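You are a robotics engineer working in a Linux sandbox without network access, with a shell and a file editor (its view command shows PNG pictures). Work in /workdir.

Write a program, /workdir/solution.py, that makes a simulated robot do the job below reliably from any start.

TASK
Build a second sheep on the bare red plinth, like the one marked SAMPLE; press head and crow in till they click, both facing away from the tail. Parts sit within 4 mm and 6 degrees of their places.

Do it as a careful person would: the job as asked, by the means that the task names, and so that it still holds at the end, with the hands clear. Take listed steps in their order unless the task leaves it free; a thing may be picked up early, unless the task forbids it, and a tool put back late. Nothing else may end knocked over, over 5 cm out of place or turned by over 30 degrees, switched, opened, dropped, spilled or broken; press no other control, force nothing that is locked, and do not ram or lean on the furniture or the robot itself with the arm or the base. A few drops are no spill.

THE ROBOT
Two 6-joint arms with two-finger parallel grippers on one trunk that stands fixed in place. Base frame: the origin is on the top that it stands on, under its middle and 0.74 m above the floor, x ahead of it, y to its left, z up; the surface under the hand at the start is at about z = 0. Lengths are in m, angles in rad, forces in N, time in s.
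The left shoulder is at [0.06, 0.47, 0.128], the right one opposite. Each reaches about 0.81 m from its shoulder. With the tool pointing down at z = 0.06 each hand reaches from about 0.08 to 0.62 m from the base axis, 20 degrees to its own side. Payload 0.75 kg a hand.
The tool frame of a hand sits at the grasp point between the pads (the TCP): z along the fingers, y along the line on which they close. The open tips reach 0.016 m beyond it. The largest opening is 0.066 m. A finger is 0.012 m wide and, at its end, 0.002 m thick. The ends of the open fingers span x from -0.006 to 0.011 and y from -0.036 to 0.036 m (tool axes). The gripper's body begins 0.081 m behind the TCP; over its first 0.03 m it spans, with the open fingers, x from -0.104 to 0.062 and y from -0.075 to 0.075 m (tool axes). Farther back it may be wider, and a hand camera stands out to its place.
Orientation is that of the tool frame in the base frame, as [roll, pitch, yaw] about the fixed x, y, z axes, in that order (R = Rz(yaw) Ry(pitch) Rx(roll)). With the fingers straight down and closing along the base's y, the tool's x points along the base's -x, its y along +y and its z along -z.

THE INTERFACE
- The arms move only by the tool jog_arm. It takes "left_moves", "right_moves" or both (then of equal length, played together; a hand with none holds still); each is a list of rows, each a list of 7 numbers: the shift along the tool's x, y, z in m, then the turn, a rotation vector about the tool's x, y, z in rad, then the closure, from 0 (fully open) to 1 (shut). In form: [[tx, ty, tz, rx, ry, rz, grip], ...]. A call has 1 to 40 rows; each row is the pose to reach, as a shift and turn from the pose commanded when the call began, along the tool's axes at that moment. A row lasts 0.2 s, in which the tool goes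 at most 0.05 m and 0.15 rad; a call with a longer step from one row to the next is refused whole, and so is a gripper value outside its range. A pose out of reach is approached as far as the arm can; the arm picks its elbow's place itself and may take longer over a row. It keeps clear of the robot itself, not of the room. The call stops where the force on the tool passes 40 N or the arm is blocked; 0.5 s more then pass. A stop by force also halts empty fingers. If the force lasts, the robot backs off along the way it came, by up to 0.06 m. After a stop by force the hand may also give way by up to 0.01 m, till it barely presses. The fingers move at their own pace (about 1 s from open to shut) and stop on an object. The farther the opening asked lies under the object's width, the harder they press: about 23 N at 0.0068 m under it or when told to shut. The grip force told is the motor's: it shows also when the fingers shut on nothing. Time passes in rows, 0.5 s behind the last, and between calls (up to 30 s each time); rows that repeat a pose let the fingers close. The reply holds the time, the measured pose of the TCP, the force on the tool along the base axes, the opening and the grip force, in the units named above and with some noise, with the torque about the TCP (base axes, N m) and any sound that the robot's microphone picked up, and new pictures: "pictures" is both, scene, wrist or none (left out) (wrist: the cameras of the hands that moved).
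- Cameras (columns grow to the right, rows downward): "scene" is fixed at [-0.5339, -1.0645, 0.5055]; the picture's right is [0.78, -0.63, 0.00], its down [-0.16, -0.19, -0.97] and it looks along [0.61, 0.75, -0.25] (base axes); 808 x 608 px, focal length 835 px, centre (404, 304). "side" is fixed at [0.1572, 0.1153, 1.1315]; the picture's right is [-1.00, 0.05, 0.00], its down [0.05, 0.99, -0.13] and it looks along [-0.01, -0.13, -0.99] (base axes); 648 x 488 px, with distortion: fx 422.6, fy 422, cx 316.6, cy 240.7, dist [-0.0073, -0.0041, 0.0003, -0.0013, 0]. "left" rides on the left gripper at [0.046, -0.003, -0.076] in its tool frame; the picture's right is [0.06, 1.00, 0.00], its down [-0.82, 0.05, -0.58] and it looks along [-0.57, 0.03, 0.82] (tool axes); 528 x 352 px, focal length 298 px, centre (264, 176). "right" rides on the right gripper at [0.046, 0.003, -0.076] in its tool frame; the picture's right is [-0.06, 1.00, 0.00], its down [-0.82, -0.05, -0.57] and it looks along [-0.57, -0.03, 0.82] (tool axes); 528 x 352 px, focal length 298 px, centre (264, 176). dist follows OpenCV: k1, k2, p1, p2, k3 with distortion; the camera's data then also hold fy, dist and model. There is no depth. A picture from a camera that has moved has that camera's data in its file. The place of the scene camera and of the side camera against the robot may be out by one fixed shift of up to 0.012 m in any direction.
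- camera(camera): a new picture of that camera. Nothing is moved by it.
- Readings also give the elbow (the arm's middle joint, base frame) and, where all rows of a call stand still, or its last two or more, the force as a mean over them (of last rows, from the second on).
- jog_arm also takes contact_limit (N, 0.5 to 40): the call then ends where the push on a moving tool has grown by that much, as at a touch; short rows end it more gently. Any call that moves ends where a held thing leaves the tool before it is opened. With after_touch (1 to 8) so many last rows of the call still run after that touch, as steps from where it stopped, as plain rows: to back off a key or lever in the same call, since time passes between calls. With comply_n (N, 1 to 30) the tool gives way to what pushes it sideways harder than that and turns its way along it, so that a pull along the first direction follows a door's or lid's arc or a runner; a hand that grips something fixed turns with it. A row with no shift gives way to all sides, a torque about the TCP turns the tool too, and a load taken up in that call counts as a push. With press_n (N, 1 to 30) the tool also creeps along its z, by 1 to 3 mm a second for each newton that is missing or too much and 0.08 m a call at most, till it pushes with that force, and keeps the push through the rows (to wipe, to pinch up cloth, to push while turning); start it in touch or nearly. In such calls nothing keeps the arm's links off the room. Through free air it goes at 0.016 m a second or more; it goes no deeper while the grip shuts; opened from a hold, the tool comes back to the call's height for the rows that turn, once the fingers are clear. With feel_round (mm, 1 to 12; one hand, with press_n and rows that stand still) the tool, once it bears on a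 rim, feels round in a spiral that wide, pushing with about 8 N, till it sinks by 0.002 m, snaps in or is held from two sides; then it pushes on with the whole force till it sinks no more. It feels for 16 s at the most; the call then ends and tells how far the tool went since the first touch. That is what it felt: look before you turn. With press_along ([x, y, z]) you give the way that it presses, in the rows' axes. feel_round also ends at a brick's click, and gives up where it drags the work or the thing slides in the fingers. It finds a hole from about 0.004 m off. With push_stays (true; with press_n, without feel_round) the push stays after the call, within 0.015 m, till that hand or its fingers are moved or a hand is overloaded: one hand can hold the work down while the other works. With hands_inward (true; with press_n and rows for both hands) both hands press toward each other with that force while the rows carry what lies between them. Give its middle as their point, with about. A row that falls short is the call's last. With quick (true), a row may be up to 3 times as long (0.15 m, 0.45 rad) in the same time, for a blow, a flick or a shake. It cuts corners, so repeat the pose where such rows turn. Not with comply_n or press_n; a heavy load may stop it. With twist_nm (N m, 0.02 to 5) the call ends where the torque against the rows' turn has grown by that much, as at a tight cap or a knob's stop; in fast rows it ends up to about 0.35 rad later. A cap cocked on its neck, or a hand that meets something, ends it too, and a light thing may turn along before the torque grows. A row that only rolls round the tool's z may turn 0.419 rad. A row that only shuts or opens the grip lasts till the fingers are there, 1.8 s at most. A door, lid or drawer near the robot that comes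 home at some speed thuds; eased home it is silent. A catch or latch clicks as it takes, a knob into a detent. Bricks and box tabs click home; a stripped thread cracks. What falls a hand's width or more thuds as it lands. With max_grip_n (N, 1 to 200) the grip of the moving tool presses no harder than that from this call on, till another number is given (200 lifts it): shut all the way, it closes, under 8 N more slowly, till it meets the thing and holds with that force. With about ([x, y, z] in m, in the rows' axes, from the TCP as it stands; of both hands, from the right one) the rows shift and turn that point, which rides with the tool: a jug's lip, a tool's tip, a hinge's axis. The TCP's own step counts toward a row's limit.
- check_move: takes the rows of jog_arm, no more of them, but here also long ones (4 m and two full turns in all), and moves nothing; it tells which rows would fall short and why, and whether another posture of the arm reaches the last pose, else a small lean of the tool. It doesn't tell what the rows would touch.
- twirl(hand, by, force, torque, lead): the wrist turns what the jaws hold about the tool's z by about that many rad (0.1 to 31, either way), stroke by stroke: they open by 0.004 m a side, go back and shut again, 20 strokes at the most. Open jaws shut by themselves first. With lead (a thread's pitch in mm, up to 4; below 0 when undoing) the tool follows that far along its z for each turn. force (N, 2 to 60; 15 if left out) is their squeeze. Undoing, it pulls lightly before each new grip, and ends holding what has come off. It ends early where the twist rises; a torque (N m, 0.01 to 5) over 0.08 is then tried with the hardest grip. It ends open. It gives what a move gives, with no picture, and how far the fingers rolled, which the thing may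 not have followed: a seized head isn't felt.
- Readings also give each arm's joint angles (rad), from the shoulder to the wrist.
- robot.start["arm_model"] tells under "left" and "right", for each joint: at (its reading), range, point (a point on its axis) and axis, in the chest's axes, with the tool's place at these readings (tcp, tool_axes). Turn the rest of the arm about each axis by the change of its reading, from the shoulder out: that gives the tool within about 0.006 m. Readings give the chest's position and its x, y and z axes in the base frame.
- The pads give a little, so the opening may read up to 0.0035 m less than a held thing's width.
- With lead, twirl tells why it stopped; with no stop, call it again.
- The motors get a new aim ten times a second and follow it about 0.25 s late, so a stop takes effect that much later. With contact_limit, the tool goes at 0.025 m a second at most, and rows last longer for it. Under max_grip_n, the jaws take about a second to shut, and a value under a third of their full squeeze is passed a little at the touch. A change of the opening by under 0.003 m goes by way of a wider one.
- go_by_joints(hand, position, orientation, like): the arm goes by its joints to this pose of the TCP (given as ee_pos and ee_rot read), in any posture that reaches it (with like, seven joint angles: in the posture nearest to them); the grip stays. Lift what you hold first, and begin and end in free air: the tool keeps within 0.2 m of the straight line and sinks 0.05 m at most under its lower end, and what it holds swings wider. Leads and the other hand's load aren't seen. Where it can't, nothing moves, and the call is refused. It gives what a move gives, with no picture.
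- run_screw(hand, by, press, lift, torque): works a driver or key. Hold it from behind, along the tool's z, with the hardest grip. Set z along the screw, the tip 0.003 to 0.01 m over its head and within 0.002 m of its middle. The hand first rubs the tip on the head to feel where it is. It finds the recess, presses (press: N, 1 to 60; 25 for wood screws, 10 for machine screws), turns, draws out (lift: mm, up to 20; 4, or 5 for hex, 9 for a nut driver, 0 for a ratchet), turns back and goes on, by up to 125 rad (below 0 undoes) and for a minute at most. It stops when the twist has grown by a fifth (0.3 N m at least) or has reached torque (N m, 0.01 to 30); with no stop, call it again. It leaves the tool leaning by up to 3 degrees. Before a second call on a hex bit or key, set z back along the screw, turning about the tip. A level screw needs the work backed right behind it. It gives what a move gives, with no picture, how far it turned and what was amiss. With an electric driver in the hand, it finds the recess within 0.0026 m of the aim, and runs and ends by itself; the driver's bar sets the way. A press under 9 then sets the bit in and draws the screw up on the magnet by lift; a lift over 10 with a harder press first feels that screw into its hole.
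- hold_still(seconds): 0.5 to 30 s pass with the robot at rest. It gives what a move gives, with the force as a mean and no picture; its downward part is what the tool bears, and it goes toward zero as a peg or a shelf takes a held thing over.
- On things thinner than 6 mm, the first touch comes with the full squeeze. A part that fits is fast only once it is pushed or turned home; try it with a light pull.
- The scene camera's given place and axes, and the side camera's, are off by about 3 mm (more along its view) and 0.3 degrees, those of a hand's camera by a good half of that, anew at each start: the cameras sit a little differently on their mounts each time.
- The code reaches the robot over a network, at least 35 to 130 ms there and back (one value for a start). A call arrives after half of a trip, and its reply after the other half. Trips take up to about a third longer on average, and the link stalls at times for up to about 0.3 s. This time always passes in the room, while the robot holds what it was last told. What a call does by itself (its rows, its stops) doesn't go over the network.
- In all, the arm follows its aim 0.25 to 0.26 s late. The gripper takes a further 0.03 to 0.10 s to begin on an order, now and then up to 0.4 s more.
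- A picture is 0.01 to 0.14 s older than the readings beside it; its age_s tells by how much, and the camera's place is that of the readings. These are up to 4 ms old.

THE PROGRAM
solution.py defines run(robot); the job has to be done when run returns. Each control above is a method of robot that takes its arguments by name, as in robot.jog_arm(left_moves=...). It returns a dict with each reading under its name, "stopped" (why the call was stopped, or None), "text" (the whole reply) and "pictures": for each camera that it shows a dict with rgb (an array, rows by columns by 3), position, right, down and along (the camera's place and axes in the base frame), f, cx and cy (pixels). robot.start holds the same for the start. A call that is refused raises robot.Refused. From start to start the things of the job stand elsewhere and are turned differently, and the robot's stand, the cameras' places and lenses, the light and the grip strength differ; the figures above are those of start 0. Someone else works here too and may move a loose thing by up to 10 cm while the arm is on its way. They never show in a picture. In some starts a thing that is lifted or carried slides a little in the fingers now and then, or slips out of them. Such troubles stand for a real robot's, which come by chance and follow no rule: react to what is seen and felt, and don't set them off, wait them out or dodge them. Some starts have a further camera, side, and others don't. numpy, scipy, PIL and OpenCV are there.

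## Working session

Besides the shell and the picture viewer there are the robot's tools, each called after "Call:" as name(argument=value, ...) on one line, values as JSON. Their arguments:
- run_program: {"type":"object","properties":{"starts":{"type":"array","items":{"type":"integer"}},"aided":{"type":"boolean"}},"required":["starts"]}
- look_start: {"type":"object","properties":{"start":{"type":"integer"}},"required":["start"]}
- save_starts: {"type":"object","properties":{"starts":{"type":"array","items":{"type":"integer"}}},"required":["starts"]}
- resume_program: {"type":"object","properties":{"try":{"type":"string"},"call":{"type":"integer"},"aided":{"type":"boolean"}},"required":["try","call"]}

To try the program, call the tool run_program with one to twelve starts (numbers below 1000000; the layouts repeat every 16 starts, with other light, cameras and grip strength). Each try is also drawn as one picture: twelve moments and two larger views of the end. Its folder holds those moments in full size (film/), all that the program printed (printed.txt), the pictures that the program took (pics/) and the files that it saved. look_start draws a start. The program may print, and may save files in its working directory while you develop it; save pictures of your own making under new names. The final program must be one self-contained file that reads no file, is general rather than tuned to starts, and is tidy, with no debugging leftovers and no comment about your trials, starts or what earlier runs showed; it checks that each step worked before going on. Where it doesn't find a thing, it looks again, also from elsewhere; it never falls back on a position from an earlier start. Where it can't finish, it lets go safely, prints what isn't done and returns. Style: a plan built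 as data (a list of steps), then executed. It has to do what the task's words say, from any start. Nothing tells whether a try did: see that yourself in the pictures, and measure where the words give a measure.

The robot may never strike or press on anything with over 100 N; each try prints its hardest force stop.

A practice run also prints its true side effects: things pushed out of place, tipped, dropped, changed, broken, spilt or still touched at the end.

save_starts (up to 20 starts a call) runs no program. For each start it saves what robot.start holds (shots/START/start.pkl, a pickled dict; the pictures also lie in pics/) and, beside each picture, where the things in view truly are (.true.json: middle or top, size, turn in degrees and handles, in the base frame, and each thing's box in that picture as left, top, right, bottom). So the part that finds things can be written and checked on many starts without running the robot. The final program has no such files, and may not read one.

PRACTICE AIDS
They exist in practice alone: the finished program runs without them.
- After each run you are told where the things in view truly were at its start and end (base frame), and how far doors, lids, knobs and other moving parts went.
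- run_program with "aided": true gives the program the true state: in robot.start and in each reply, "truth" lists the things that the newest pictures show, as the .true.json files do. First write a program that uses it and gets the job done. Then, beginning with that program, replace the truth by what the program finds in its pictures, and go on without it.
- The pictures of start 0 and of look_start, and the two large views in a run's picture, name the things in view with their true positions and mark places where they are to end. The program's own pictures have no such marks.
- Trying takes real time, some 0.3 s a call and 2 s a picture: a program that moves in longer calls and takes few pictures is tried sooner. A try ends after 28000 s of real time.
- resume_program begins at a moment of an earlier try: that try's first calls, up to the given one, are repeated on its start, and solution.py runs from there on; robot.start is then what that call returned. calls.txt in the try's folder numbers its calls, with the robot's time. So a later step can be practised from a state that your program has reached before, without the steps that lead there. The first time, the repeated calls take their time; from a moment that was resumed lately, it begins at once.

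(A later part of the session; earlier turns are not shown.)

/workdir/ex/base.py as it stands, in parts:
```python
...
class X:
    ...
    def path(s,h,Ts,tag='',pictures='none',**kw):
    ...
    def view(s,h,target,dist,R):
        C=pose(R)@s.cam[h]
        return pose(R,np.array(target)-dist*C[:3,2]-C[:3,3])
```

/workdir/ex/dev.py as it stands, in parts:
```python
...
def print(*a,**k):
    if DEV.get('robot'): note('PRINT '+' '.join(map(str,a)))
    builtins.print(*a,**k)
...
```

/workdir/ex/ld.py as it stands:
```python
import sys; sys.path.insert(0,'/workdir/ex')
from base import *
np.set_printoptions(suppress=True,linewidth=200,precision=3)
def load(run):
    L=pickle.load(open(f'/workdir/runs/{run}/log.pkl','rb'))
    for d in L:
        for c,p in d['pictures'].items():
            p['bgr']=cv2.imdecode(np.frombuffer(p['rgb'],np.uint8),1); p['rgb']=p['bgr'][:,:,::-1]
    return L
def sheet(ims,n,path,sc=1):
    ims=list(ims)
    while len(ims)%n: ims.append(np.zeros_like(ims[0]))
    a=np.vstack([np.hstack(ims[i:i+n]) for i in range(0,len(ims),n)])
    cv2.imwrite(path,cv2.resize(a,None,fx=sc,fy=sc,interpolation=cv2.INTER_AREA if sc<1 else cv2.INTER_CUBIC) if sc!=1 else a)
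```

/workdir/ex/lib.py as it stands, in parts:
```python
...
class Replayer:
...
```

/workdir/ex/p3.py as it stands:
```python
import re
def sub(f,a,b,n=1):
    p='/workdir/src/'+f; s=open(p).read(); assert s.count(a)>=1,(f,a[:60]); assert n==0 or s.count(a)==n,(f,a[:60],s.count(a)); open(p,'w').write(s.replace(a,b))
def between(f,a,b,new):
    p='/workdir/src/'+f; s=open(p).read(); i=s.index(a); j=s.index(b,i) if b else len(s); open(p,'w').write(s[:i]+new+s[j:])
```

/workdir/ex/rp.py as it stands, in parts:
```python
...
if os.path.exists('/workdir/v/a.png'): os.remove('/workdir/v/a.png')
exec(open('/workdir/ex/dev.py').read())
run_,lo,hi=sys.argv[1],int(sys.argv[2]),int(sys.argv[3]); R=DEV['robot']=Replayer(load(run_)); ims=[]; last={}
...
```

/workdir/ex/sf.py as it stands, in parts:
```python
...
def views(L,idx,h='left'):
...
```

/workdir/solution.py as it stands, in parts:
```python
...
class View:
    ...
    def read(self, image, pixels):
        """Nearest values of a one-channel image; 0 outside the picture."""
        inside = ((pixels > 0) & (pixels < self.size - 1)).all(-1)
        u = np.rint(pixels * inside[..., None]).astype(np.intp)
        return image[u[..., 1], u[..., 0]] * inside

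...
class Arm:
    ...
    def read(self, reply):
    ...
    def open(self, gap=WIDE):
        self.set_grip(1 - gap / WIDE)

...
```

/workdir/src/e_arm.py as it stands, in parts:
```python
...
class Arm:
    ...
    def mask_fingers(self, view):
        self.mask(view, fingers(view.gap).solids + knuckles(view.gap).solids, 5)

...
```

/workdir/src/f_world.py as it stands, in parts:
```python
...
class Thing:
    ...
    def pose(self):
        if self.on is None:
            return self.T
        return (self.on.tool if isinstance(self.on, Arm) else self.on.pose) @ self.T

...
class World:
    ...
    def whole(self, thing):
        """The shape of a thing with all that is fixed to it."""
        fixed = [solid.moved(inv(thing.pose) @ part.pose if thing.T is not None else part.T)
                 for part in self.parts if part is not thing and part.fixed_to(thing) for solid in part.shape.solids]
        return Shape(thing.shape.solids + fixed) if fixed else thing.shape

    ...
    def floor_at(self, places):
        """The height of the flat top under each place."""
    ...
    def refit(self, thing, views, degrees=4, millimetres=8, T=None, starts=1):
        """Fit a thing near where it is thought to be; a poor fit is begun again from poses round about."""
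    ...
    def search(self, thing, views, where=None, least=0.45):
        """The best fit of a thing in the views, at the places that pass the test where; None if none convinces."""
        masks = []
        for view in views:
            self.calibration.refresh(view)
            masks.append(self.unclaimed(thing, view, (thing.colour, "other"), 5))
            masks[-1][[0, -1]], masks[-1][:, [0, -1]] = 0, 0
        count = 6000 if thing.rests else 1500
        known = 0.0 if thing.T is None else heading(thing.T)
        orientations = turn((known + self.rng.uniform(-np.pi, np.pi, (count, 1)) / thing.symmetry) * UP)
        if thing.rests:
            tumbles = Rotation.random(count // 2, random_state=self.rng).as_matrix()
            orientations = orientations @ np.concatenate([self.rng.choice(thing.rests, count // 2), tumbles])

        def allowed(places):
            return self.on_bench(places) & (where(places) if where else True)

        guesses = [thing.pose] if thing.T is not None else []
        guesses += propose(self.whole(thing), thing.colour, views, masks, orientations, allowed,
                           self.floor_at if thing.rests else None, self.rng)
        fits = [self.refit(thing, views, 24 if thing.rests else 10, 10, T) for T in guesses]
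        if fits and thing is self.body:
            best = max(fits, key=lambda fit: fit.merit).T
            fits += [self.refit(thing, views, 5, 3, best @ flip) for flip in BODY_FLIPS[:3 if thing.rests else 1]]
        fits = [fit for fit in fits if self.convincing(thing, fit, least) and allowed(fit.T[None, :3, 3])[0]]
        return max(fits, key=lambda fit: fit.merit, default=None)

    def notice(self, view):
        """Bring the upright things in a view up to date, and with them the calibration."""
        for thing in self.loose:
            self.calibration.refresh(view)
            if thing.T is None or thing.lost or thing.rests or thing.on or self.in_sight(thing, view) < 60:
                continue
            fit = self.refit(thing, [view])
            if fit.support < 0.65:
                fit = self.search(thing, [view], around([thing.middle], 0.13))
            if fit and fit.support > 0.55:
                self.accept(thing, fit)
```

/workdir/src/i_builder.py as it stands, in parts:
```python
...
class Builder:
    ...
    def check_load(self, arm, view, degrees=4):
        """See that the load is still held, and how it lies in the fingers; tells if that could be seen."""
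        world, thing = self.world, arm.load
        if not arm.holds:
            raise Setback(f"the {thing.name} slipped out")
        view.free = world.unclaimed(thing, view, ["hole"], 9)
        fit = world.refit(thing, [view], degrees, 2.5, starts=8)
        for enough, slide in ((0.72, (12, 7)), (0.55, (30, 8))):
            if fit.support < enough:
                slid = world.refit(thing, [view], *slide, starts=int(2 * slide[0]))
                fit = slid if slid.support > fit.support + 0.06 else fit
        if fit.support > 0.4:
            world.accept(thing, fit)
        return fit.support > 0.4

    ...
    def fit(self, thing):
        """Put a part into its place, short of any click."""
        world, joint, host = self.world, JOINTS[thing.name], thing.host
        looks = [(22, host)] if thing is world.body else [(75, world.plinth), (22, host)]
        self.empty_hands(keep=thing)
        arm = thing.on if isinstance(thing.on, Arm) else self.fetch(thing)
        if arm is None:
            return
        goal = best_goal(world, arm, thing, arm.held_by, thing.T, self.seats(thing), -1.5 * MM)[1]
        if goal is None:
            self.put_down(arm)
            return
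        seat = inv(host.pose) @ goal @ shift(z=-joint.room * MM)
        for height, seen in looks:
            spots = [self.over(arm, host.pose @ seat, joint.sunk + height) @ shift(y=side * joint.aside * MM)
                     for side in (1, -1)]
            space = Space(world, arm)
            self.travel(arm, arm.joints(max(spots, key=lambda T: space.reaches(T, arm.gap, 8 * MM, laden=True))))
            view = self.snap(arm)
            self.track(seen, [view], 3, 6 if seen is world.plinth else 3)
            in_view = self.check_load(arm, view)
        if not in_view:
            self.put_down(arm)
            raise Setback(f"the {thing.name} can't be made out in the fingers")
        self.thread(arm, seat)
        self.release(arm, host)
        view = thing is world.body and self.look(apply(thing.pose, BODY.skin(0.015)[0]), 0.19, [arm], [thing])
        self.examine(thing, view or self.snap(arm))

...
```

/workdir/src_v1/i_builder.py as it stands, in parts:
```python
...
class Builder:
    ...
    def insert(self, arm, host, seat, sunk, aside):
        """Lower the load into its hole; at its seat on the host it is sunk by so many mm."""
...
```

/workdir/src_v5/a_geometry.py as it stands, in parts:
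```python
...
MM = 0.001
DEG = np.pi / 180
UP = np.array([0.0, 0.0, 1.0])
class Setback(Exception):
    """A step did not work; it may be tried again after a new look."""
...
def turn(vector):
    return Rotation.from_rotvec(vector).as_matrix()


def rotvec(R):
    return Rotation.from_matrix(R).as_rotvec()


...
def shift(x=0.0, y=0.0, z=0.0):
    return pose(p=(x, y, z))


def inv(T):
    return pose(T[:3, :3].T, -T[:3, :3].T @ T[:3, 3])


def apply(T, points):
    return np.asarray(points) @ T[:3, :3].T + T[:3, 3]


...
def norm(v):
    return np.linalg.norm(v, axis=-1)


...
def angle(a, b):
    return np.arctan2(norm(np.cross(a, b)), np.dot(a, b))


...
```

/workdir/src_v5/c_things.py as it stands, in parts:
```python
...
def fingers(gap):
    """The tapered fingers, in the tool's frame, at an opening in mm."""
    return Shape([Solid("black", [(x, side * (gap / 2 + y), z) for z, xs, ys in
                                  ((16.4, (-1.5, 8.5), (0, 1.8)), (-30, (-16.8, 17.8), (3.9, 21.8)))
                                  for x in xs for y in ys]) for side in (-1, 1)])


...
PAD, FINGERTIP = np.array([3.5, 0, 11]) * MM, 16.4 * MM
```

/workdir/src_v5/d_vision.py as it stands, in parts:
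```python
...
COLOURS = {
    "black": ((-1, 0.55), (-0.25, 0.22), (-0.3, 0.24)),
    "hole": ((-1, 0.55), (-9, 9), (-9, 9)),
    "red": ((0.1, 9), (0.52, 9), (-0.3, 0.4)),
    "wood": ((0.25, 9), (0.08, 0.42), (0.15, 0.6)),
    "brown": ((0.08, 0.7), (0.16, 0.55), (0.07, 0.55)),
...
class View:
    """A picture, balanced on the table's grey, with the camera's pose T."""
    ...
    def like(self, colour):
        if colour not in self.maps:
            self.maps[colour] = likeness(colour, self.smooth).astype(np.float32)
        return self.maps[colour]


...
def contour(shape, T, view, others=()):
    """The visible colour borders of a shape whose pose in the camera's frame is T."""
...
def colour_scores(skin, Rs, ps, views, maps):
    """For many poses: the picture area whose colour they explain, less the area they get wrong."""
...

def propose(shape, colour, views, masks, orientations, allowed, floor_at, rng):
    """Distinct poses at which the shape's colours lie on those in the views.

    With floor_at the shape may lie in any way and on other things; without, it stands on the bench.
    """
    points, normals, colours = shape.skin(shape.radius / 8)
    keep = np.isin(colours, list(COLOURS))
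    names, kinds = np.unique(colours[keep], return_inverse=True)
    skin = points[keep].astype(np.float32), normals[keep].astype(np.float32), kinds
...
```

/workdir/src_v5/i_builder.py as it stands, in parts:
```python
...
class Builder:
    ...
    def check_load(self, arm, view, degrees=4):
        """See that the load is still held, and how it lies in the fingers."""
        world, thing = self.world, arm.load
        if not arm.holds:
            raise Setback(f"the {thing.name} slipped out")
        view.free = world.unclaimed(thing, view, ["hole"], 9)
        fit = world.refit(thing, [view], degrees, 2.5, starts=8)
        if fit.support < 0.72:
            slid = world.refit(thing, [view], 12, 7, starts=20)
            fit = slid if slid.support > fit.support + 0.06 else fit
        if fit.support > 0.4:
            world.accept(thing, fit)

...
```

View /workdir/v/a.png

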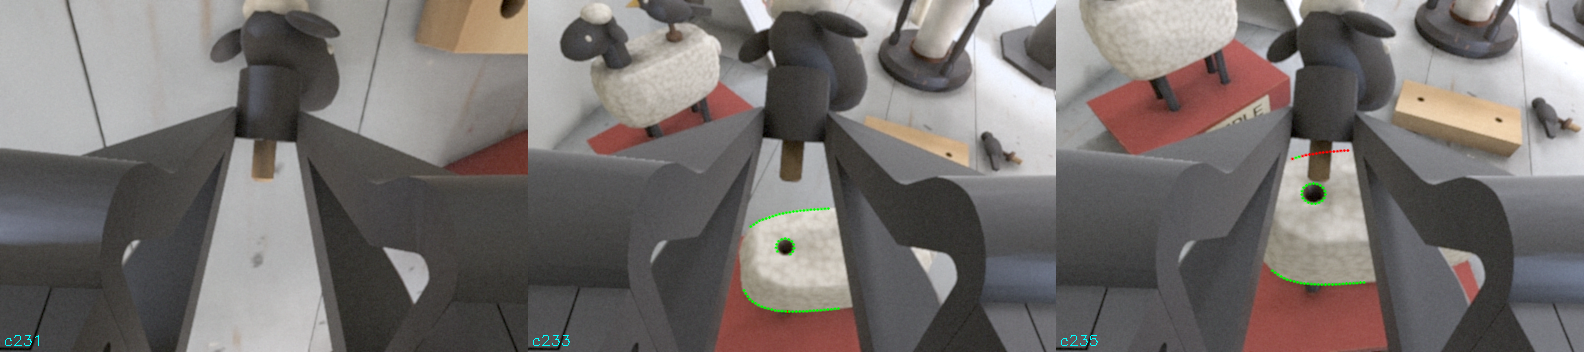

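```bash
cd /workdir; export OMP_NUM_THREADS=1; cat > /tmp/p.py <<'E'
import sys; sys.path.insert(0,'/workdir/ex')
from p3 import *
B='i_builder.py'
between('d_vision.py','def propose(',None,'''def propose(shape, colour, view, mask, orientations, floor_at, rng):
    """For each orientation a place at which some spot of the shape lies on a spot of its colour in the view.

    With floor_at the shape may lie in any way and on other things; without, it stands on the bench.
    """
    rows, columns = np.nonzero((view.like(colour) > 0.6) * mask)
    if len(rows) < 60:
        return np.zeros((0, 3))
    picks = rng.integers(len(rows), size=len(orientations))
    rays = np.c_[(np.c_[columns, rows][picks] - view.centre) / view.f, np.ones(len(picks))] @ view.T[:3, :3].T
    points, _, colours = shape.skin(shape.radius / 8)
    anchors = np.einsum("nij,nj->ni", orientations, rng.choice(points[colours == colour], len(picks)))

    def places(heights):
        reach = (heights + anchors[:, 2] - view.T[2, 3]) / rays[:, 2].clip(max=-0.05)
        return view.T[:3, 3] + reach[:, None] * rays - anchors

    lifts = np.zeros(len(picks))
    if floor_at:
        lifts = -(orientations[:, 2] @ shape.points[::3].T).min(1)
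        lifts[::2] += floor_at(places(lifts + 0.03))[::2]
    return places(lifts)


def sift(shape, Rs, ps, views, masks, freedom, count, rng):
    """From many poses, a few distinct ones at which the shape's colours lie best on those in the views."""
    points, normals, colours = shape.skin(shape.radius / 8)
    keep = np.isin(colours, list(COLOURS))
    names, kinds = np.unique(colours[keep], return_inverse=True)
    skin = points[keep].astype(np.float32), normals[keep].astype(np.float32), kinds
    maps = [np.array([(2 * view.like(name) - 1) * mask for name in names]) for view, mask in zip(views, masks)]
    for kept, size in ((4 * count, 1), (3 * count, 0.7), (2 * count, 0.45), (2 * count, 0.3), (count, 0)):
        if not len(Rs):
            return []
        scores = np.concatenate([colour_scores(skin, Rs[k:k + 1000], ps[k:k + 1000], views, maps)
                                 for k in range(0, len(Rs), 1000)])
        middles, best = ps + Rs @ shape.middle, []
        while len(best) < kept and scores.max() > 0:
            k = scores.argmax()
            best.append(k)
            alike = (norm(middles - middles[k]) < 0.4 * shape.radius) & ((Rs * Rs[k]).sum((1, 2)) > 2.7)
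            scores[alike] = 0
        if size == 0 or not best:
            return [pose(Rs[k], ps[k]) for k in best]
        jitter = rng.normal(size=(len(best) * 50, 6)) * size * freedom
        jitter[::50] = 0
        Rs = turn(jitter[:, :3] * 0.2) @ Rs[best].repeat(50, 0)
        ps = middles[best].repeat(50, 0) + jitter[:, 3:] * 0.1 * shape.radius - Rs @ shape.middle
''')
W='f_world.py'
sub(W,'''        guesses = [thing.pose] if thing.T is not None else []
        guesses += propose(self.whole(thing), thing.colour, views, masks, orientations, allowed,
                           self.floor_at if thing.rests else None, self.rng)
''','''        shape, floor_at = self.whole(thing), self.floor_at if thing.rests else None
        places = propose(shape, thing.colour, views[-1], masks[-1], orientations, floor_at, self.rng)
        kept = np.nonzero(allowed(places))[0]
        freedom, count = ((1, 1, 1, 1, 1, 0.7), 6) if thing.rests else ((0, 0, 1, 1, 1, 0), 3)
        guesses = [thing.pose] if thing.T is not None else []
        guesses += sift(shape, orientations[kept], places[kept], views, masks, freedom, count, self.rng)
''')
sub(W,'''    def notice(self, view):''','''    def search_hand(self, thing, view):
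        """Fits of a thing that may have slid, swung or rolled between the fingers."""
        tool, mask, noise = thing.on.tool, view.free.copy(), self.rng.normal(size=(3, 6000, 3))
        mask[[0, -1]], mask[:, [0, -1]] = 0, 0
        swings = turn(noise[0] * (4, 25, 4) * DEG)
        Rs = tool[:3, :3] @ swings @ thing.T[:3, :3] @ turn(noise[1] * UP * 20 * DEG)
        ps = apply(tool, PAD + swings @ (thing.T[:3, 3] - PAD) + noise[2] * (4, 1, 6) * MM)
        guesses = sift(thing.shape, Rs, ps, [view], [mask], (0.5, 0.5, 0.5, 0.2, 0.2, 0.2), 6, self.rng)
        return [self.refit(thing, [view], 12, 7, T, starts=3) for T in [thing.pose, *guesses]]

    def notice(self, view):''')
between(B,"        for enough, slide in ((0.72","        if fit.support > 0.4:",'''        if fit.support < 0.72:
            slid = max(world.search_hand(thing, view), key=lambda fit: fit.merit)
            fit = slid if slid.support > fit.support + 0.06 else fit
''')
E
python /tmp/p.py; ./mk.sh; cd ex; timeout 500 python rp.py 018_start39 560 564 | tail -12;  timeout 500 python rp.py 019_start63 229 236 | tail -32
```

```text
2129 lines
c561 head* s=0.18/17 m=0.14 [ -7.9  -2.  -71.4] [-6.3 -6.2 -2.1]
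c561 head* s=0.20/25 m=0.14 [  5.3   7.7 -31.3] [-1.2  0.1 -2.4]
c561 head* s=0.13/12 m=0.14 [-27.4  13.2 -24.3] [-11.4 -10.4  -9. ]
c563 body s=0.73/76 m=0.76 [ 0.  -0.   1.2] [ 0.3 -1.3  0.8]
c563 head* s=0.15/16 m=0.10 [-3.3  2.9 -2. ] [-1.7 -1.6 -4. ]
c563 head* s=0.22/22 m=0.28 [-10.9   7.9  -0.8] [-10.  -13.5 -13.7]
c563 head* s=0.25/30 m=0.17 [ -8.   -1.4 -32.6] [-5.  -7.9 -1.9]
c563 head* s=0.21/24 m=0.10 [-14.7   7.   12.9] [-11.1 -19.6   3.6]
c563 head* s=0.19/23 m=0.12 [  7.2   4.4 -35.2] [ 0.9  3.8 -4.3]
c563 head* s=0.23/24 m=0.20 [-42.2   7.7 -38.7] [ -9.8 -13.1  -9.8]
c563 head* s=0.28/39 m=0.30 [ 18.2   0.1 -25.6] [-6.2 -1.   4.8]
c563 head* s=0.23/22 m=0.28 [-26.6  17.  -13.2] [ -9.4 -13.1 -19.4]
c230 grasped head gap 20.4
c231 head* s=0.16/22 m=0.19 [-10.5   7.6   3.2] [-4.7 -5.3 -7.4]
c231 head* s=0.14/19 m=0.14 [-0.6  4.4  1.3] [-2.8 -1.8 -1.1]
c231 head* s=0.23/29 m=0.24 [-22.7   6.5 -14. ] [-13.  -19.1   5.3]
c231 head* s=0.22/31 m=0.28 [-29.4  26.6   9.8] [-10.1 -12.    1.1]
c231 head* s=0.18/22 m=0.22 [-17.    7.4  -1.9] [-14.4 -20.8  -4.8]
c231 head* s=0.33/45 m=0.36 [ -7.   -2.2 -82.3] [ 5.8  5.4 -7.3]
c231 head* s=0.26/39 m=0.31 [-28.3  -4.5 -82.7] [-5.7 -7.3 -6.3]
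c231 head* s=0.18/21 m=0.22 [ 13.5 -33.1   8.9] [ -3.5 -13.5  30. ]
c233 plinth s=0.89/65 m=0.63 [-0.  -0.   0.1] [-0.6 -2.2  1. ]
c233 head* s=0.12/16 m=0.12 [-2.2  2.9 -1.1] [-1.4 -0.7 -1.7]
c233 head* s=0.19/26 m=0.27 [-10.   14.7  -1.6] [-8.9 -8.5 -4.4]
c233 head* s=0.19/19 m=0.22 [ -2.1   6.5 -20.9] [-11.7 -15.6  15.4]
c233 head* s=0.31/37 m=0.32 [-26.9  13.1 -14.5] [-14.4 -20.9   6.9]
c233 head* s=0.18/23 m=0.22 [-23.5  13.  -47.5] [-4.9 -3.5 -1.2]
c233 head* s=0.34/40 m=0.32 [ 19.5 -21.6  -4. ] [ -8.1 -17.6  33.3]
c233 head* s=0.17/12 m=0.18 [ 23.6  -6.6 -52.3] [ 6.7 -3.3 25. ]
c233 head* s=0.32/43 m=0.34 [-23.   -1.6 -68.1] [ -7.4 -12.8   1.7]
c235 body s=0.69/48 m=0.76 [-0.1 -0.  -0.1] [-0.4 -0.1  0.5]
c235 head* s=0.15/21 m=0.16 [-2.3  2.1 -1.1] [-1.3 -1.  -4.5]
c235 head* s=0.20/26 m=0.20 [-3.4  6.5 -3.3] [-3.2 -2.  -2.1]
c235 head* s=0.15/16 m=0.17 [ -8.7  -4.2 -10.7] [-12.  -18.4  15.6]
c235 head* s=0.17/16 m=0.12 [ 22.8 -12.5 -36. ] [ 0.6 -6.8 24.2]
c235 head* s=0.27/35 m=0.24 [-26.7  20.6  -1.2] [-12.5 -17.1   4.7]
c235 head* s=0.20/27 m=0.21 [ -0.7 -12.5  15.4] [-11.1 -16.4  19.6]
c235 head* s=0.34/43 m=0.40 [-20.    9.6 -36.1] [-13.4 -17.8   4.9]
c235 head* s=0.26/33 m=0.27 [ 26.2  -7.6 -89.1] [ 8.6  5.5 10.4]
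```

View /workdir/v/a.png

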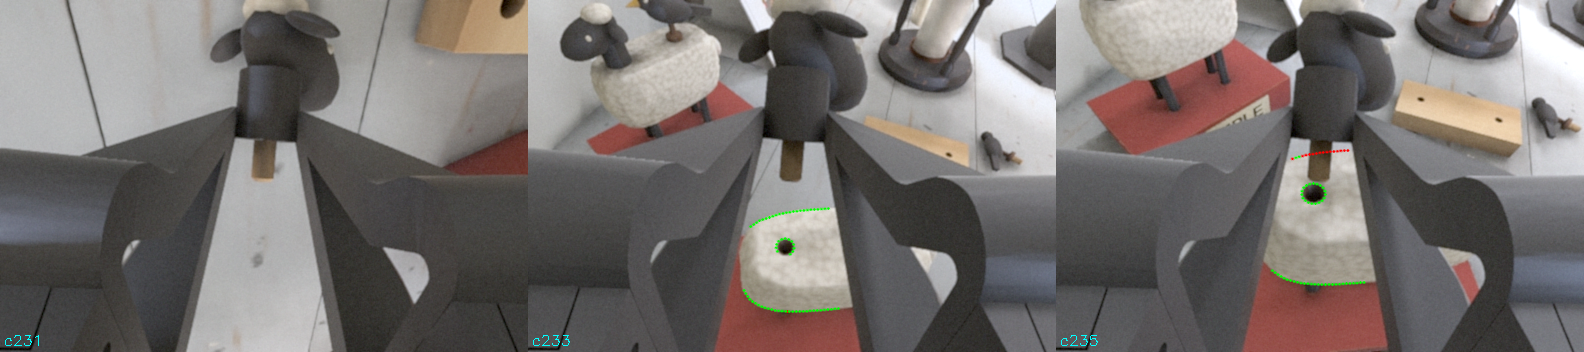

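```bash
cd /workdir/ex; export OMP_NUM_THREADS=1; sed -n '/class Replayer/,$p' lib.py | head -50; cat > ih.py <<'E'
# ih.py RUN:CALL ...: in-hand search at the first check_load from a call on, replayed with that run's own program
from lib import *
import io,contextlib,importlib.util,os
exec(open('/workdir/ex/dev.py').read())
def grab(run_,lo):
    f=f'/tmp/ih_{run_}_{lo}.pkl'
    if not os.path.exists(f):
        g={'__name__':'old'}; exec(open(f'/workdir/runs/{run_}/solution.py').read(),g)
        R=g['DEV']['robot']=Replayer(load(run_)); C=pickle.load(open(f'/workdir/runs/{run_}/checks.pkl','rb'))
        k=max(i for i in C if C[i][0]<=lo); B=g['thaw'](C[k][2],R); R.i=C[k][0]; R.arms=B.arms; R.last=B.left.reply
        cl=g['Builder'].check_load
        def hook(B,arm,view,*a):
            if R.i>=lo:
                pickle.dump(dict(name=arm.load.name,T=arm.load.T,tool=arm.tool,mount=arm.mount,gap=view.gap,grey=view.grey,pic=R.log[R.i]['pictures'][arm.hand] if hasattr(R,'log') else None,free=view.free),open(f,'wb')); raise SystemExit
            return cl(B,arm,view,*a)
        g['Builder'].check_load=hook
        try: g['execute'](B,g['plan_for'](B))
        except SystemExit: pass
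    return pickle.load(open(f,'rb'))
for a in sys.argv[1:]:
    r,c=a.split(':'); d=grab(r,int(c)); builtins.print(a,d['name'],type(d['pic']['rgb']))
E
python ih.py 019_start63:231 018_start39:561
```

```text
class Replayer:
    class Refused(Exception): pass
    def __init__(s,L): s.L=L; s.start=s.last=L[0]; s.i=0; s.note=None; s.arms=[]
    def save(s): pass
    log=property(lambda s: range(s.i+1))
    def camera(s,camera):
        while True:
            s.i+=1
            if s.i>=len(s.L): raise SystemExit('log ends')
            d=s.L[s.i]
            if d['call']=='camera': return d
            s.last=d
            for a in s.arms: a.read(d)
    def __getattr__(s,name):
        def f(**kw):
            if s.i+1>=len(s.L): raise SystemExit('log ends')
            if s.L[s.i+1]['call']!='camera': s.i+=1; s.last=s.L[s.i]
            return s.last
        return f
_ai=Arm.__init__
def _ai2(self,robot,hand):
    _ai(self,robot,hand)
    if isinstance(robot,Replayer): robot.arms.append(self)
Arm.__init__=_ai2Traceback (most recent call last):
  File "/workdir/ex/ih.py", line 21, in <module>
    r,c=a.split(':'); d=grab(r,int(c)); builtins.print(a,d['name'],type(d['pic']['rgb']))
                        ~~~~^^^^^^^^^^
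  File "/workdir/ex/ih.py", line 17, in grab
    try: g['execute'](B,g['plan_for'](B))
         ~~~~~~~~~~~~^^^^^^^^^^^^^^^^^^^^
  File "<string>", line 1977, in execute
  File "<string>", line 1946, in <lambda>
  File "<string>", line 1819, in fit
  File "<string>", line 1809, in fetch
  File "<string>", line 1698, in pick_up
  File "/workdir/ex/ih.py", line 14, in hook
    pickle.dump(dict(name=arm.load.name,T=arm.load.T,tool=arm.tool,mount=arm.mount,gap=view.gap,grey=view.grey,pic=R.log[R.i]['pictures'][arm.hand] if hasattr(R,'log') else None,free=view.free),open(f,'wb')); raise SystemExit
                                                                                                                   ~~~~~~~~~~^^^^^^^^^^^^
TypeError: 'int' object is not subscriptable
```

```bash
cd /workdir/ex; export OMP_NUM_THREADS=1; rm -f /tmp/ih_*; python - <<'E'
s=open('ih.py').read()
s=s.replace("pic=R.log[R.i]['pictures'][arm.hand] if hasattr(R,'log') else None","pic=R.L[R.i]['pictures'][arm.hand],start=R.L[0],hand=arm.hand")
s=s[:s.index("for a in sys.argv")]+'''ims=[]
for a in sys.argv[1:]:
    r,c=a.split(':'); d=grab(r,int(c)); R=DEV['robot']=Replayer([d['start']]); B=Builder(R); W=B.world; arm=getattr(B,d['hand'])
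    arm.mount=d['mount']; v=View(d['pic'],arm.tool@arm.mount,d['grey']); v.arm,v.q,v.gap=arm,arm.q,d['gap']; arm.mask_fingers(v)
    t=getattr(W,d['name']); t.T,t.on=d['T'],arm; arm.load=t; G=[]; _s=sift
    def sift(*a): G[:]=_s(*a); return G
    t0=time.time(); fits=W.search_hand(t,v); sift=_s; f=max(fits,key=lambda f:f.merit)
    builtins.print(a,round(time.time()-t0,1),[round(f.support,2) for f in fits]); D=inv(arm.tool)@f.T@inv(t.T); builtins.print('  in tool',np.degrees(rotvec(D[:3,:3])).round(),((apply(D,PAD)-PAD)/MM).round(1))
    im=(255*np.clip(v.rgb*.6,0,1)**.7).astype(np.uint8)[:,:,::-1].copy(); im2=im.copy()
    for T,col,I in [(t.pose,(255,0,0),im),(f.T,(0,255,0),im)]+[(g,(0,255,255) if k==0 else (0,0,255),im2) for k,g in list(enumerate(G))[2::-1]]:
        for u in contour(t.shape,inv(v.T)@T,v).pixels: cv2.circle(I,tuple(np.rint(u).astype(int)),1,col,-1)
    ims+=[im,im2,np.repeat((255*v.like('black')*v.free).astype(np.uint8)[:,:,None],3,2)]
sheet(ims,3,'/workdir/v/a.png')
'''
open('ih.py','w').write(s)
E
python ih.py 019_start63:231 018_start39:561 018_start39:260
```

```text
019_start63:231 0.6 [np.float64(0.21), np.float64(0.87), np.float64(0.24), np.float64(0.57), np.float64(0.16), np.float64(0.87), np.float64(0.87)]
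  in tool [  8. -49.   2.] [1.5 0.6 7.2]
018_start39:561 0.8 [np.float64(0.77), np.float64(0.13), np.float64(0.36), np.float64(0.77), np.float64(0.19), np.float64(0.23), np.float64(0.37)]
  in tool [-2. -4. -0.] [-1.7  0.1  3.4]
018_start39:260 0.7 [np.float64(0.55), np.float64(0.54), np.float64(0.03), np.float64(0.09), np.float64(0.11), np.float64(0.09), np.float64(0.26)]
  in tool [-1.  1. -0.] [-0.4  0.1 -0.1]
```

View /workdir/v/a.png

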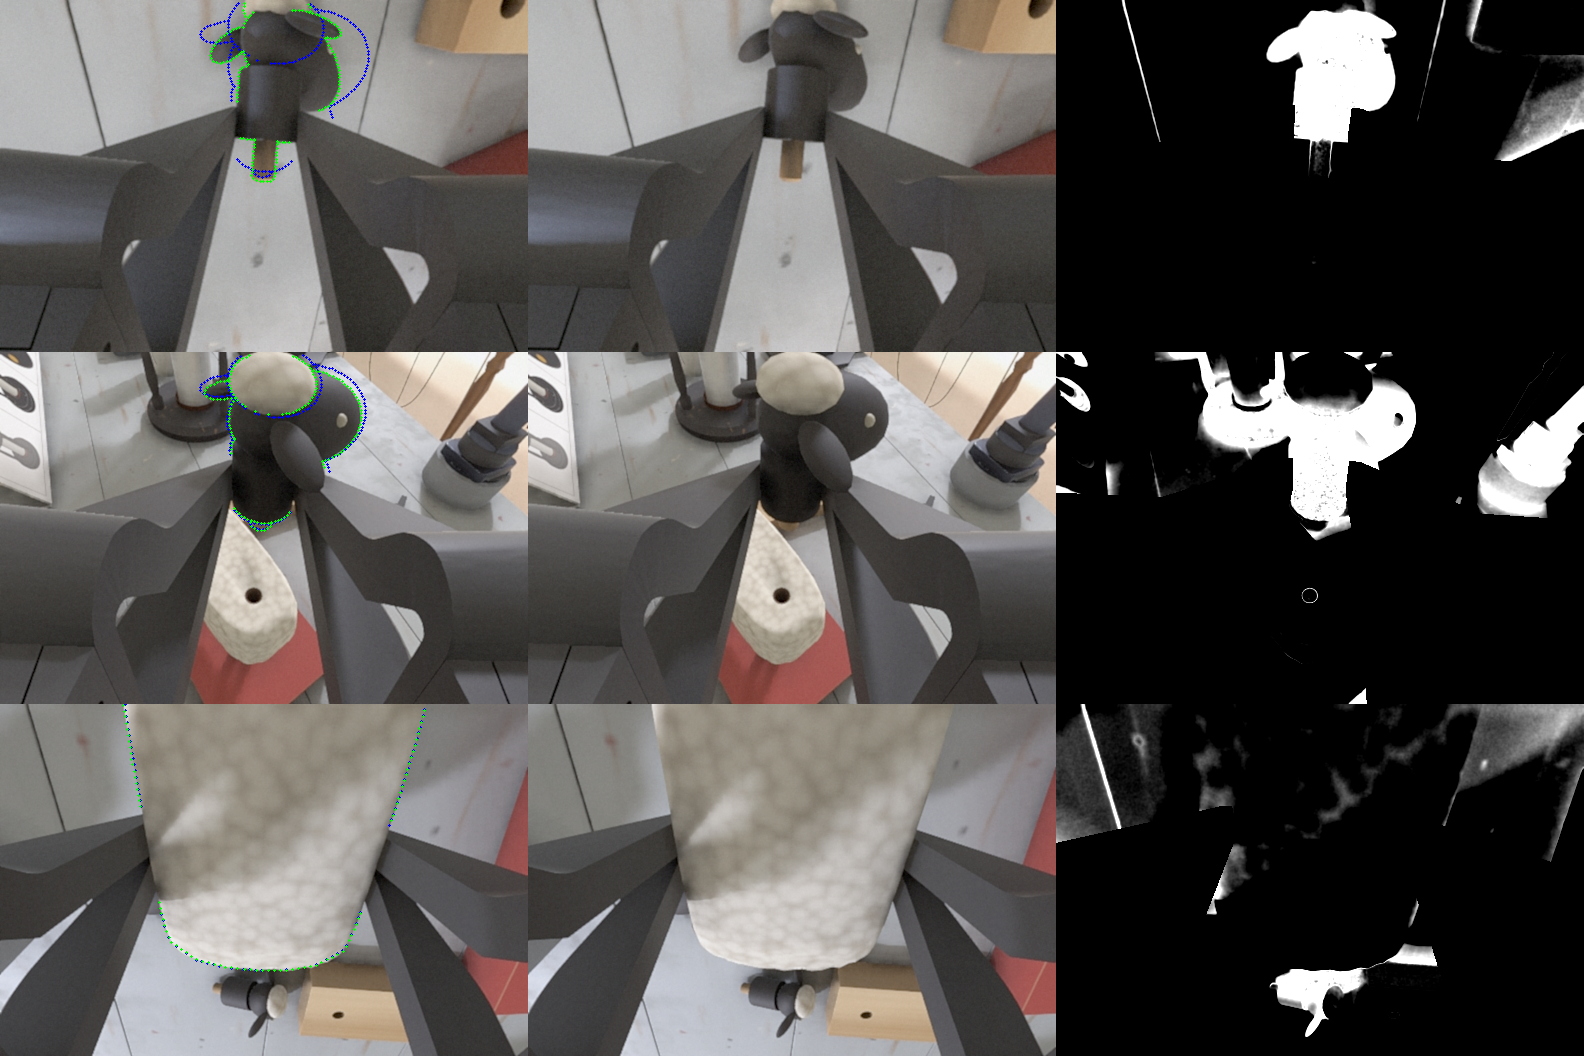

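```bash
cd /workdir; export OMP_NUM_THREADS=1; cat > /tmp/p.py <<'E'
import sys; sys.path.insert(0,'/workdir/ex')
from p3 import *
B='i_builder.py'
sub(B,'''        seat = inv(host.pose) @ goal @ shift(z=-joint.room * MM)
''','''        seat, held = inv(host.pose) @ goal @ shift(z=-joint.room * MM), thing.T
''')
sub(B,'''            in_view = self.check_load(arm, view)
''','''            in_view = self.check_load(arm, view)
            if angle(held[:3, 2], thing.T[:3, 2]) > 8 * DEG:
                raise Setback(f"the {thing.name} swung in the fingers")
''')
E
python /tmp/p.py; ./mk.sh; cd ex; (timeout 400 python feas.py 1 14 > /tmp/f1 2>&1 &  timeout 400 python feas.py 2 14 > /tmp/f2 2>&1; wait); cat /tmp/f1 /tmp/f2
```

```text
2131 lines
372 83 14 | head l 1.7 s70 yaw -0 pl0 | crow l 2.1 s70 yaw -75 >-0l(0.0) pl0
370 75 79 | head l 1.9 s70 yaw 90 >0l(0.0) pl0 | crow l 1.2 s75 yaw -0 pl0
416 47 97 | head l 1.2 s70 yaw -0 pl10 | crow l 2.2 s70 yaw 165 >124r(1.0) >0l(2.4) pl20
382 56 -66 | head l 1.2 s70 yaw -0 pl20 | crow l 2.0 s75 yaw 30 >0l(0.0) pl0
387 48 -154 | head l 2.1 s65 yaw 75 >0r(0.7) pl10 | crow l 1.8 s75 yaw -0 pl10
390 52 -67 | head l 1.1 s65 yaw -0 pl20 | crow l 1.9 s70 yaw 30 >0l(0.0) pl0
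383 57 -97 | head l 1.8 s70 yaw 30 >0l(0.7) pl10 | crow l 2.1 s75 yaw 75 >0l(0.0) pl0
281 35 -2 | head l 1.9 s70 yaw 0 pl0 | crow l 1.0 s70 yaw 0 pl0
128 151 -46 | head l 1.9 s70 yaw -30 >-0l(0.0) pl0 | crow l 1.9 s70 yaw -45 >-0l(0.0) pl0
161 90 22 | head l 1.9 s70 yaw 120 >0l(0.0) pl0 | crow l 2.6 s70 yaw -150 >-0l(0.0) pl0
370 98 -153 | head l 2.0 s65 yaw 60 >0l(0.0) pl0 | crow l 2.0 s70 yaw 120 >0l(0.0) pl0
316 39 -113 | head l 1.8 s70 yaw 30 >0l(0.3) pl10 | crow l 2.1 s75 yaw 75 >0l(0.0) pl0
303 73 163 | head l 2.0 s70 yaw -90 >-0l(0.0) pl0 | crow l 1.2 s75 yaw 0 pl0
283 69 78 | head l 1.2 s70 yaw 0 pl0 | crow l 2.2 s70 yaw -150 >-0l(0.0) pl0
414 98 66 | head l 2.0 s70 yaw 120 >0l(0.0) pl0 | crow l 2.6 s70 yaw -135 >-0l(1.7) pl10
378 37 -107 | head l 2.2 s75 yaw 45 >0l(0.7) pl20 | crow l 2.2 s75 yaw 90 >0l(0.3) pl10
385 37 -166 | head l 2.1 s70 yaw -120 >-0l(0.3) pl10 | crow l 2.2 s75 yaw 150 >75l(0.3) >0l(1.4) pl10
377 62 -4 | head l 1.9 s70 yaw -30 >-0l(0.3) pl10 | crow l 1.6 s70 yaw 0 pl0
378 34 173 | head l 1.0 s70 yaw 0 pl10 | crow l 1.0 s70 yaw 0 pl10
396 67 -178 | head l 2.0 s75 yaw -105 >-0l(0.0) pl0 | crow l 1.2 s75 yaw -0 pl10
383 62 61 | head l 1.2 s70 yaw -0 pl0 | crow l 1.3 s75 yaw -0 pl10
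348 82 18 | head l 1.7 s70 yaw -0 pl0 | crow l 2.0 s70 yaw -90 >-0l(0.0) pl0
335 85 -87 | head l 1.1 s70 yaw 0 pl0 | crow l 1.0 s70 yaw 0 pl0
382 62 168 | head l 1.0 s70 yaw 0 pl0 | crow l 2.3 s75 yaw -165 >-82l(1.4) >-0l(0.3) pl10
343 53 -11 | head l 1.8 s70 yaw -30 >-0l(0.3) pl10 | crow l 1.6 s70 yaw -0 pl0
197 71 -39 | head l 2.0 s70 yaw -30 >-0l(0.0) pl0 | crow l 1.0 s70 yaw 0 pl0
427 222 86 | head l 1.9 s70 yaw 105 >0l(0.0) pl0 | crow l 1.0 s70 yaw 0 pl0
206 100 -28 | head l 2.3 s75 yaw -135 >-0l(0.0) pl0 | crow l 2.1 s70 yaw -75 >-0l(0.0) pl0
```

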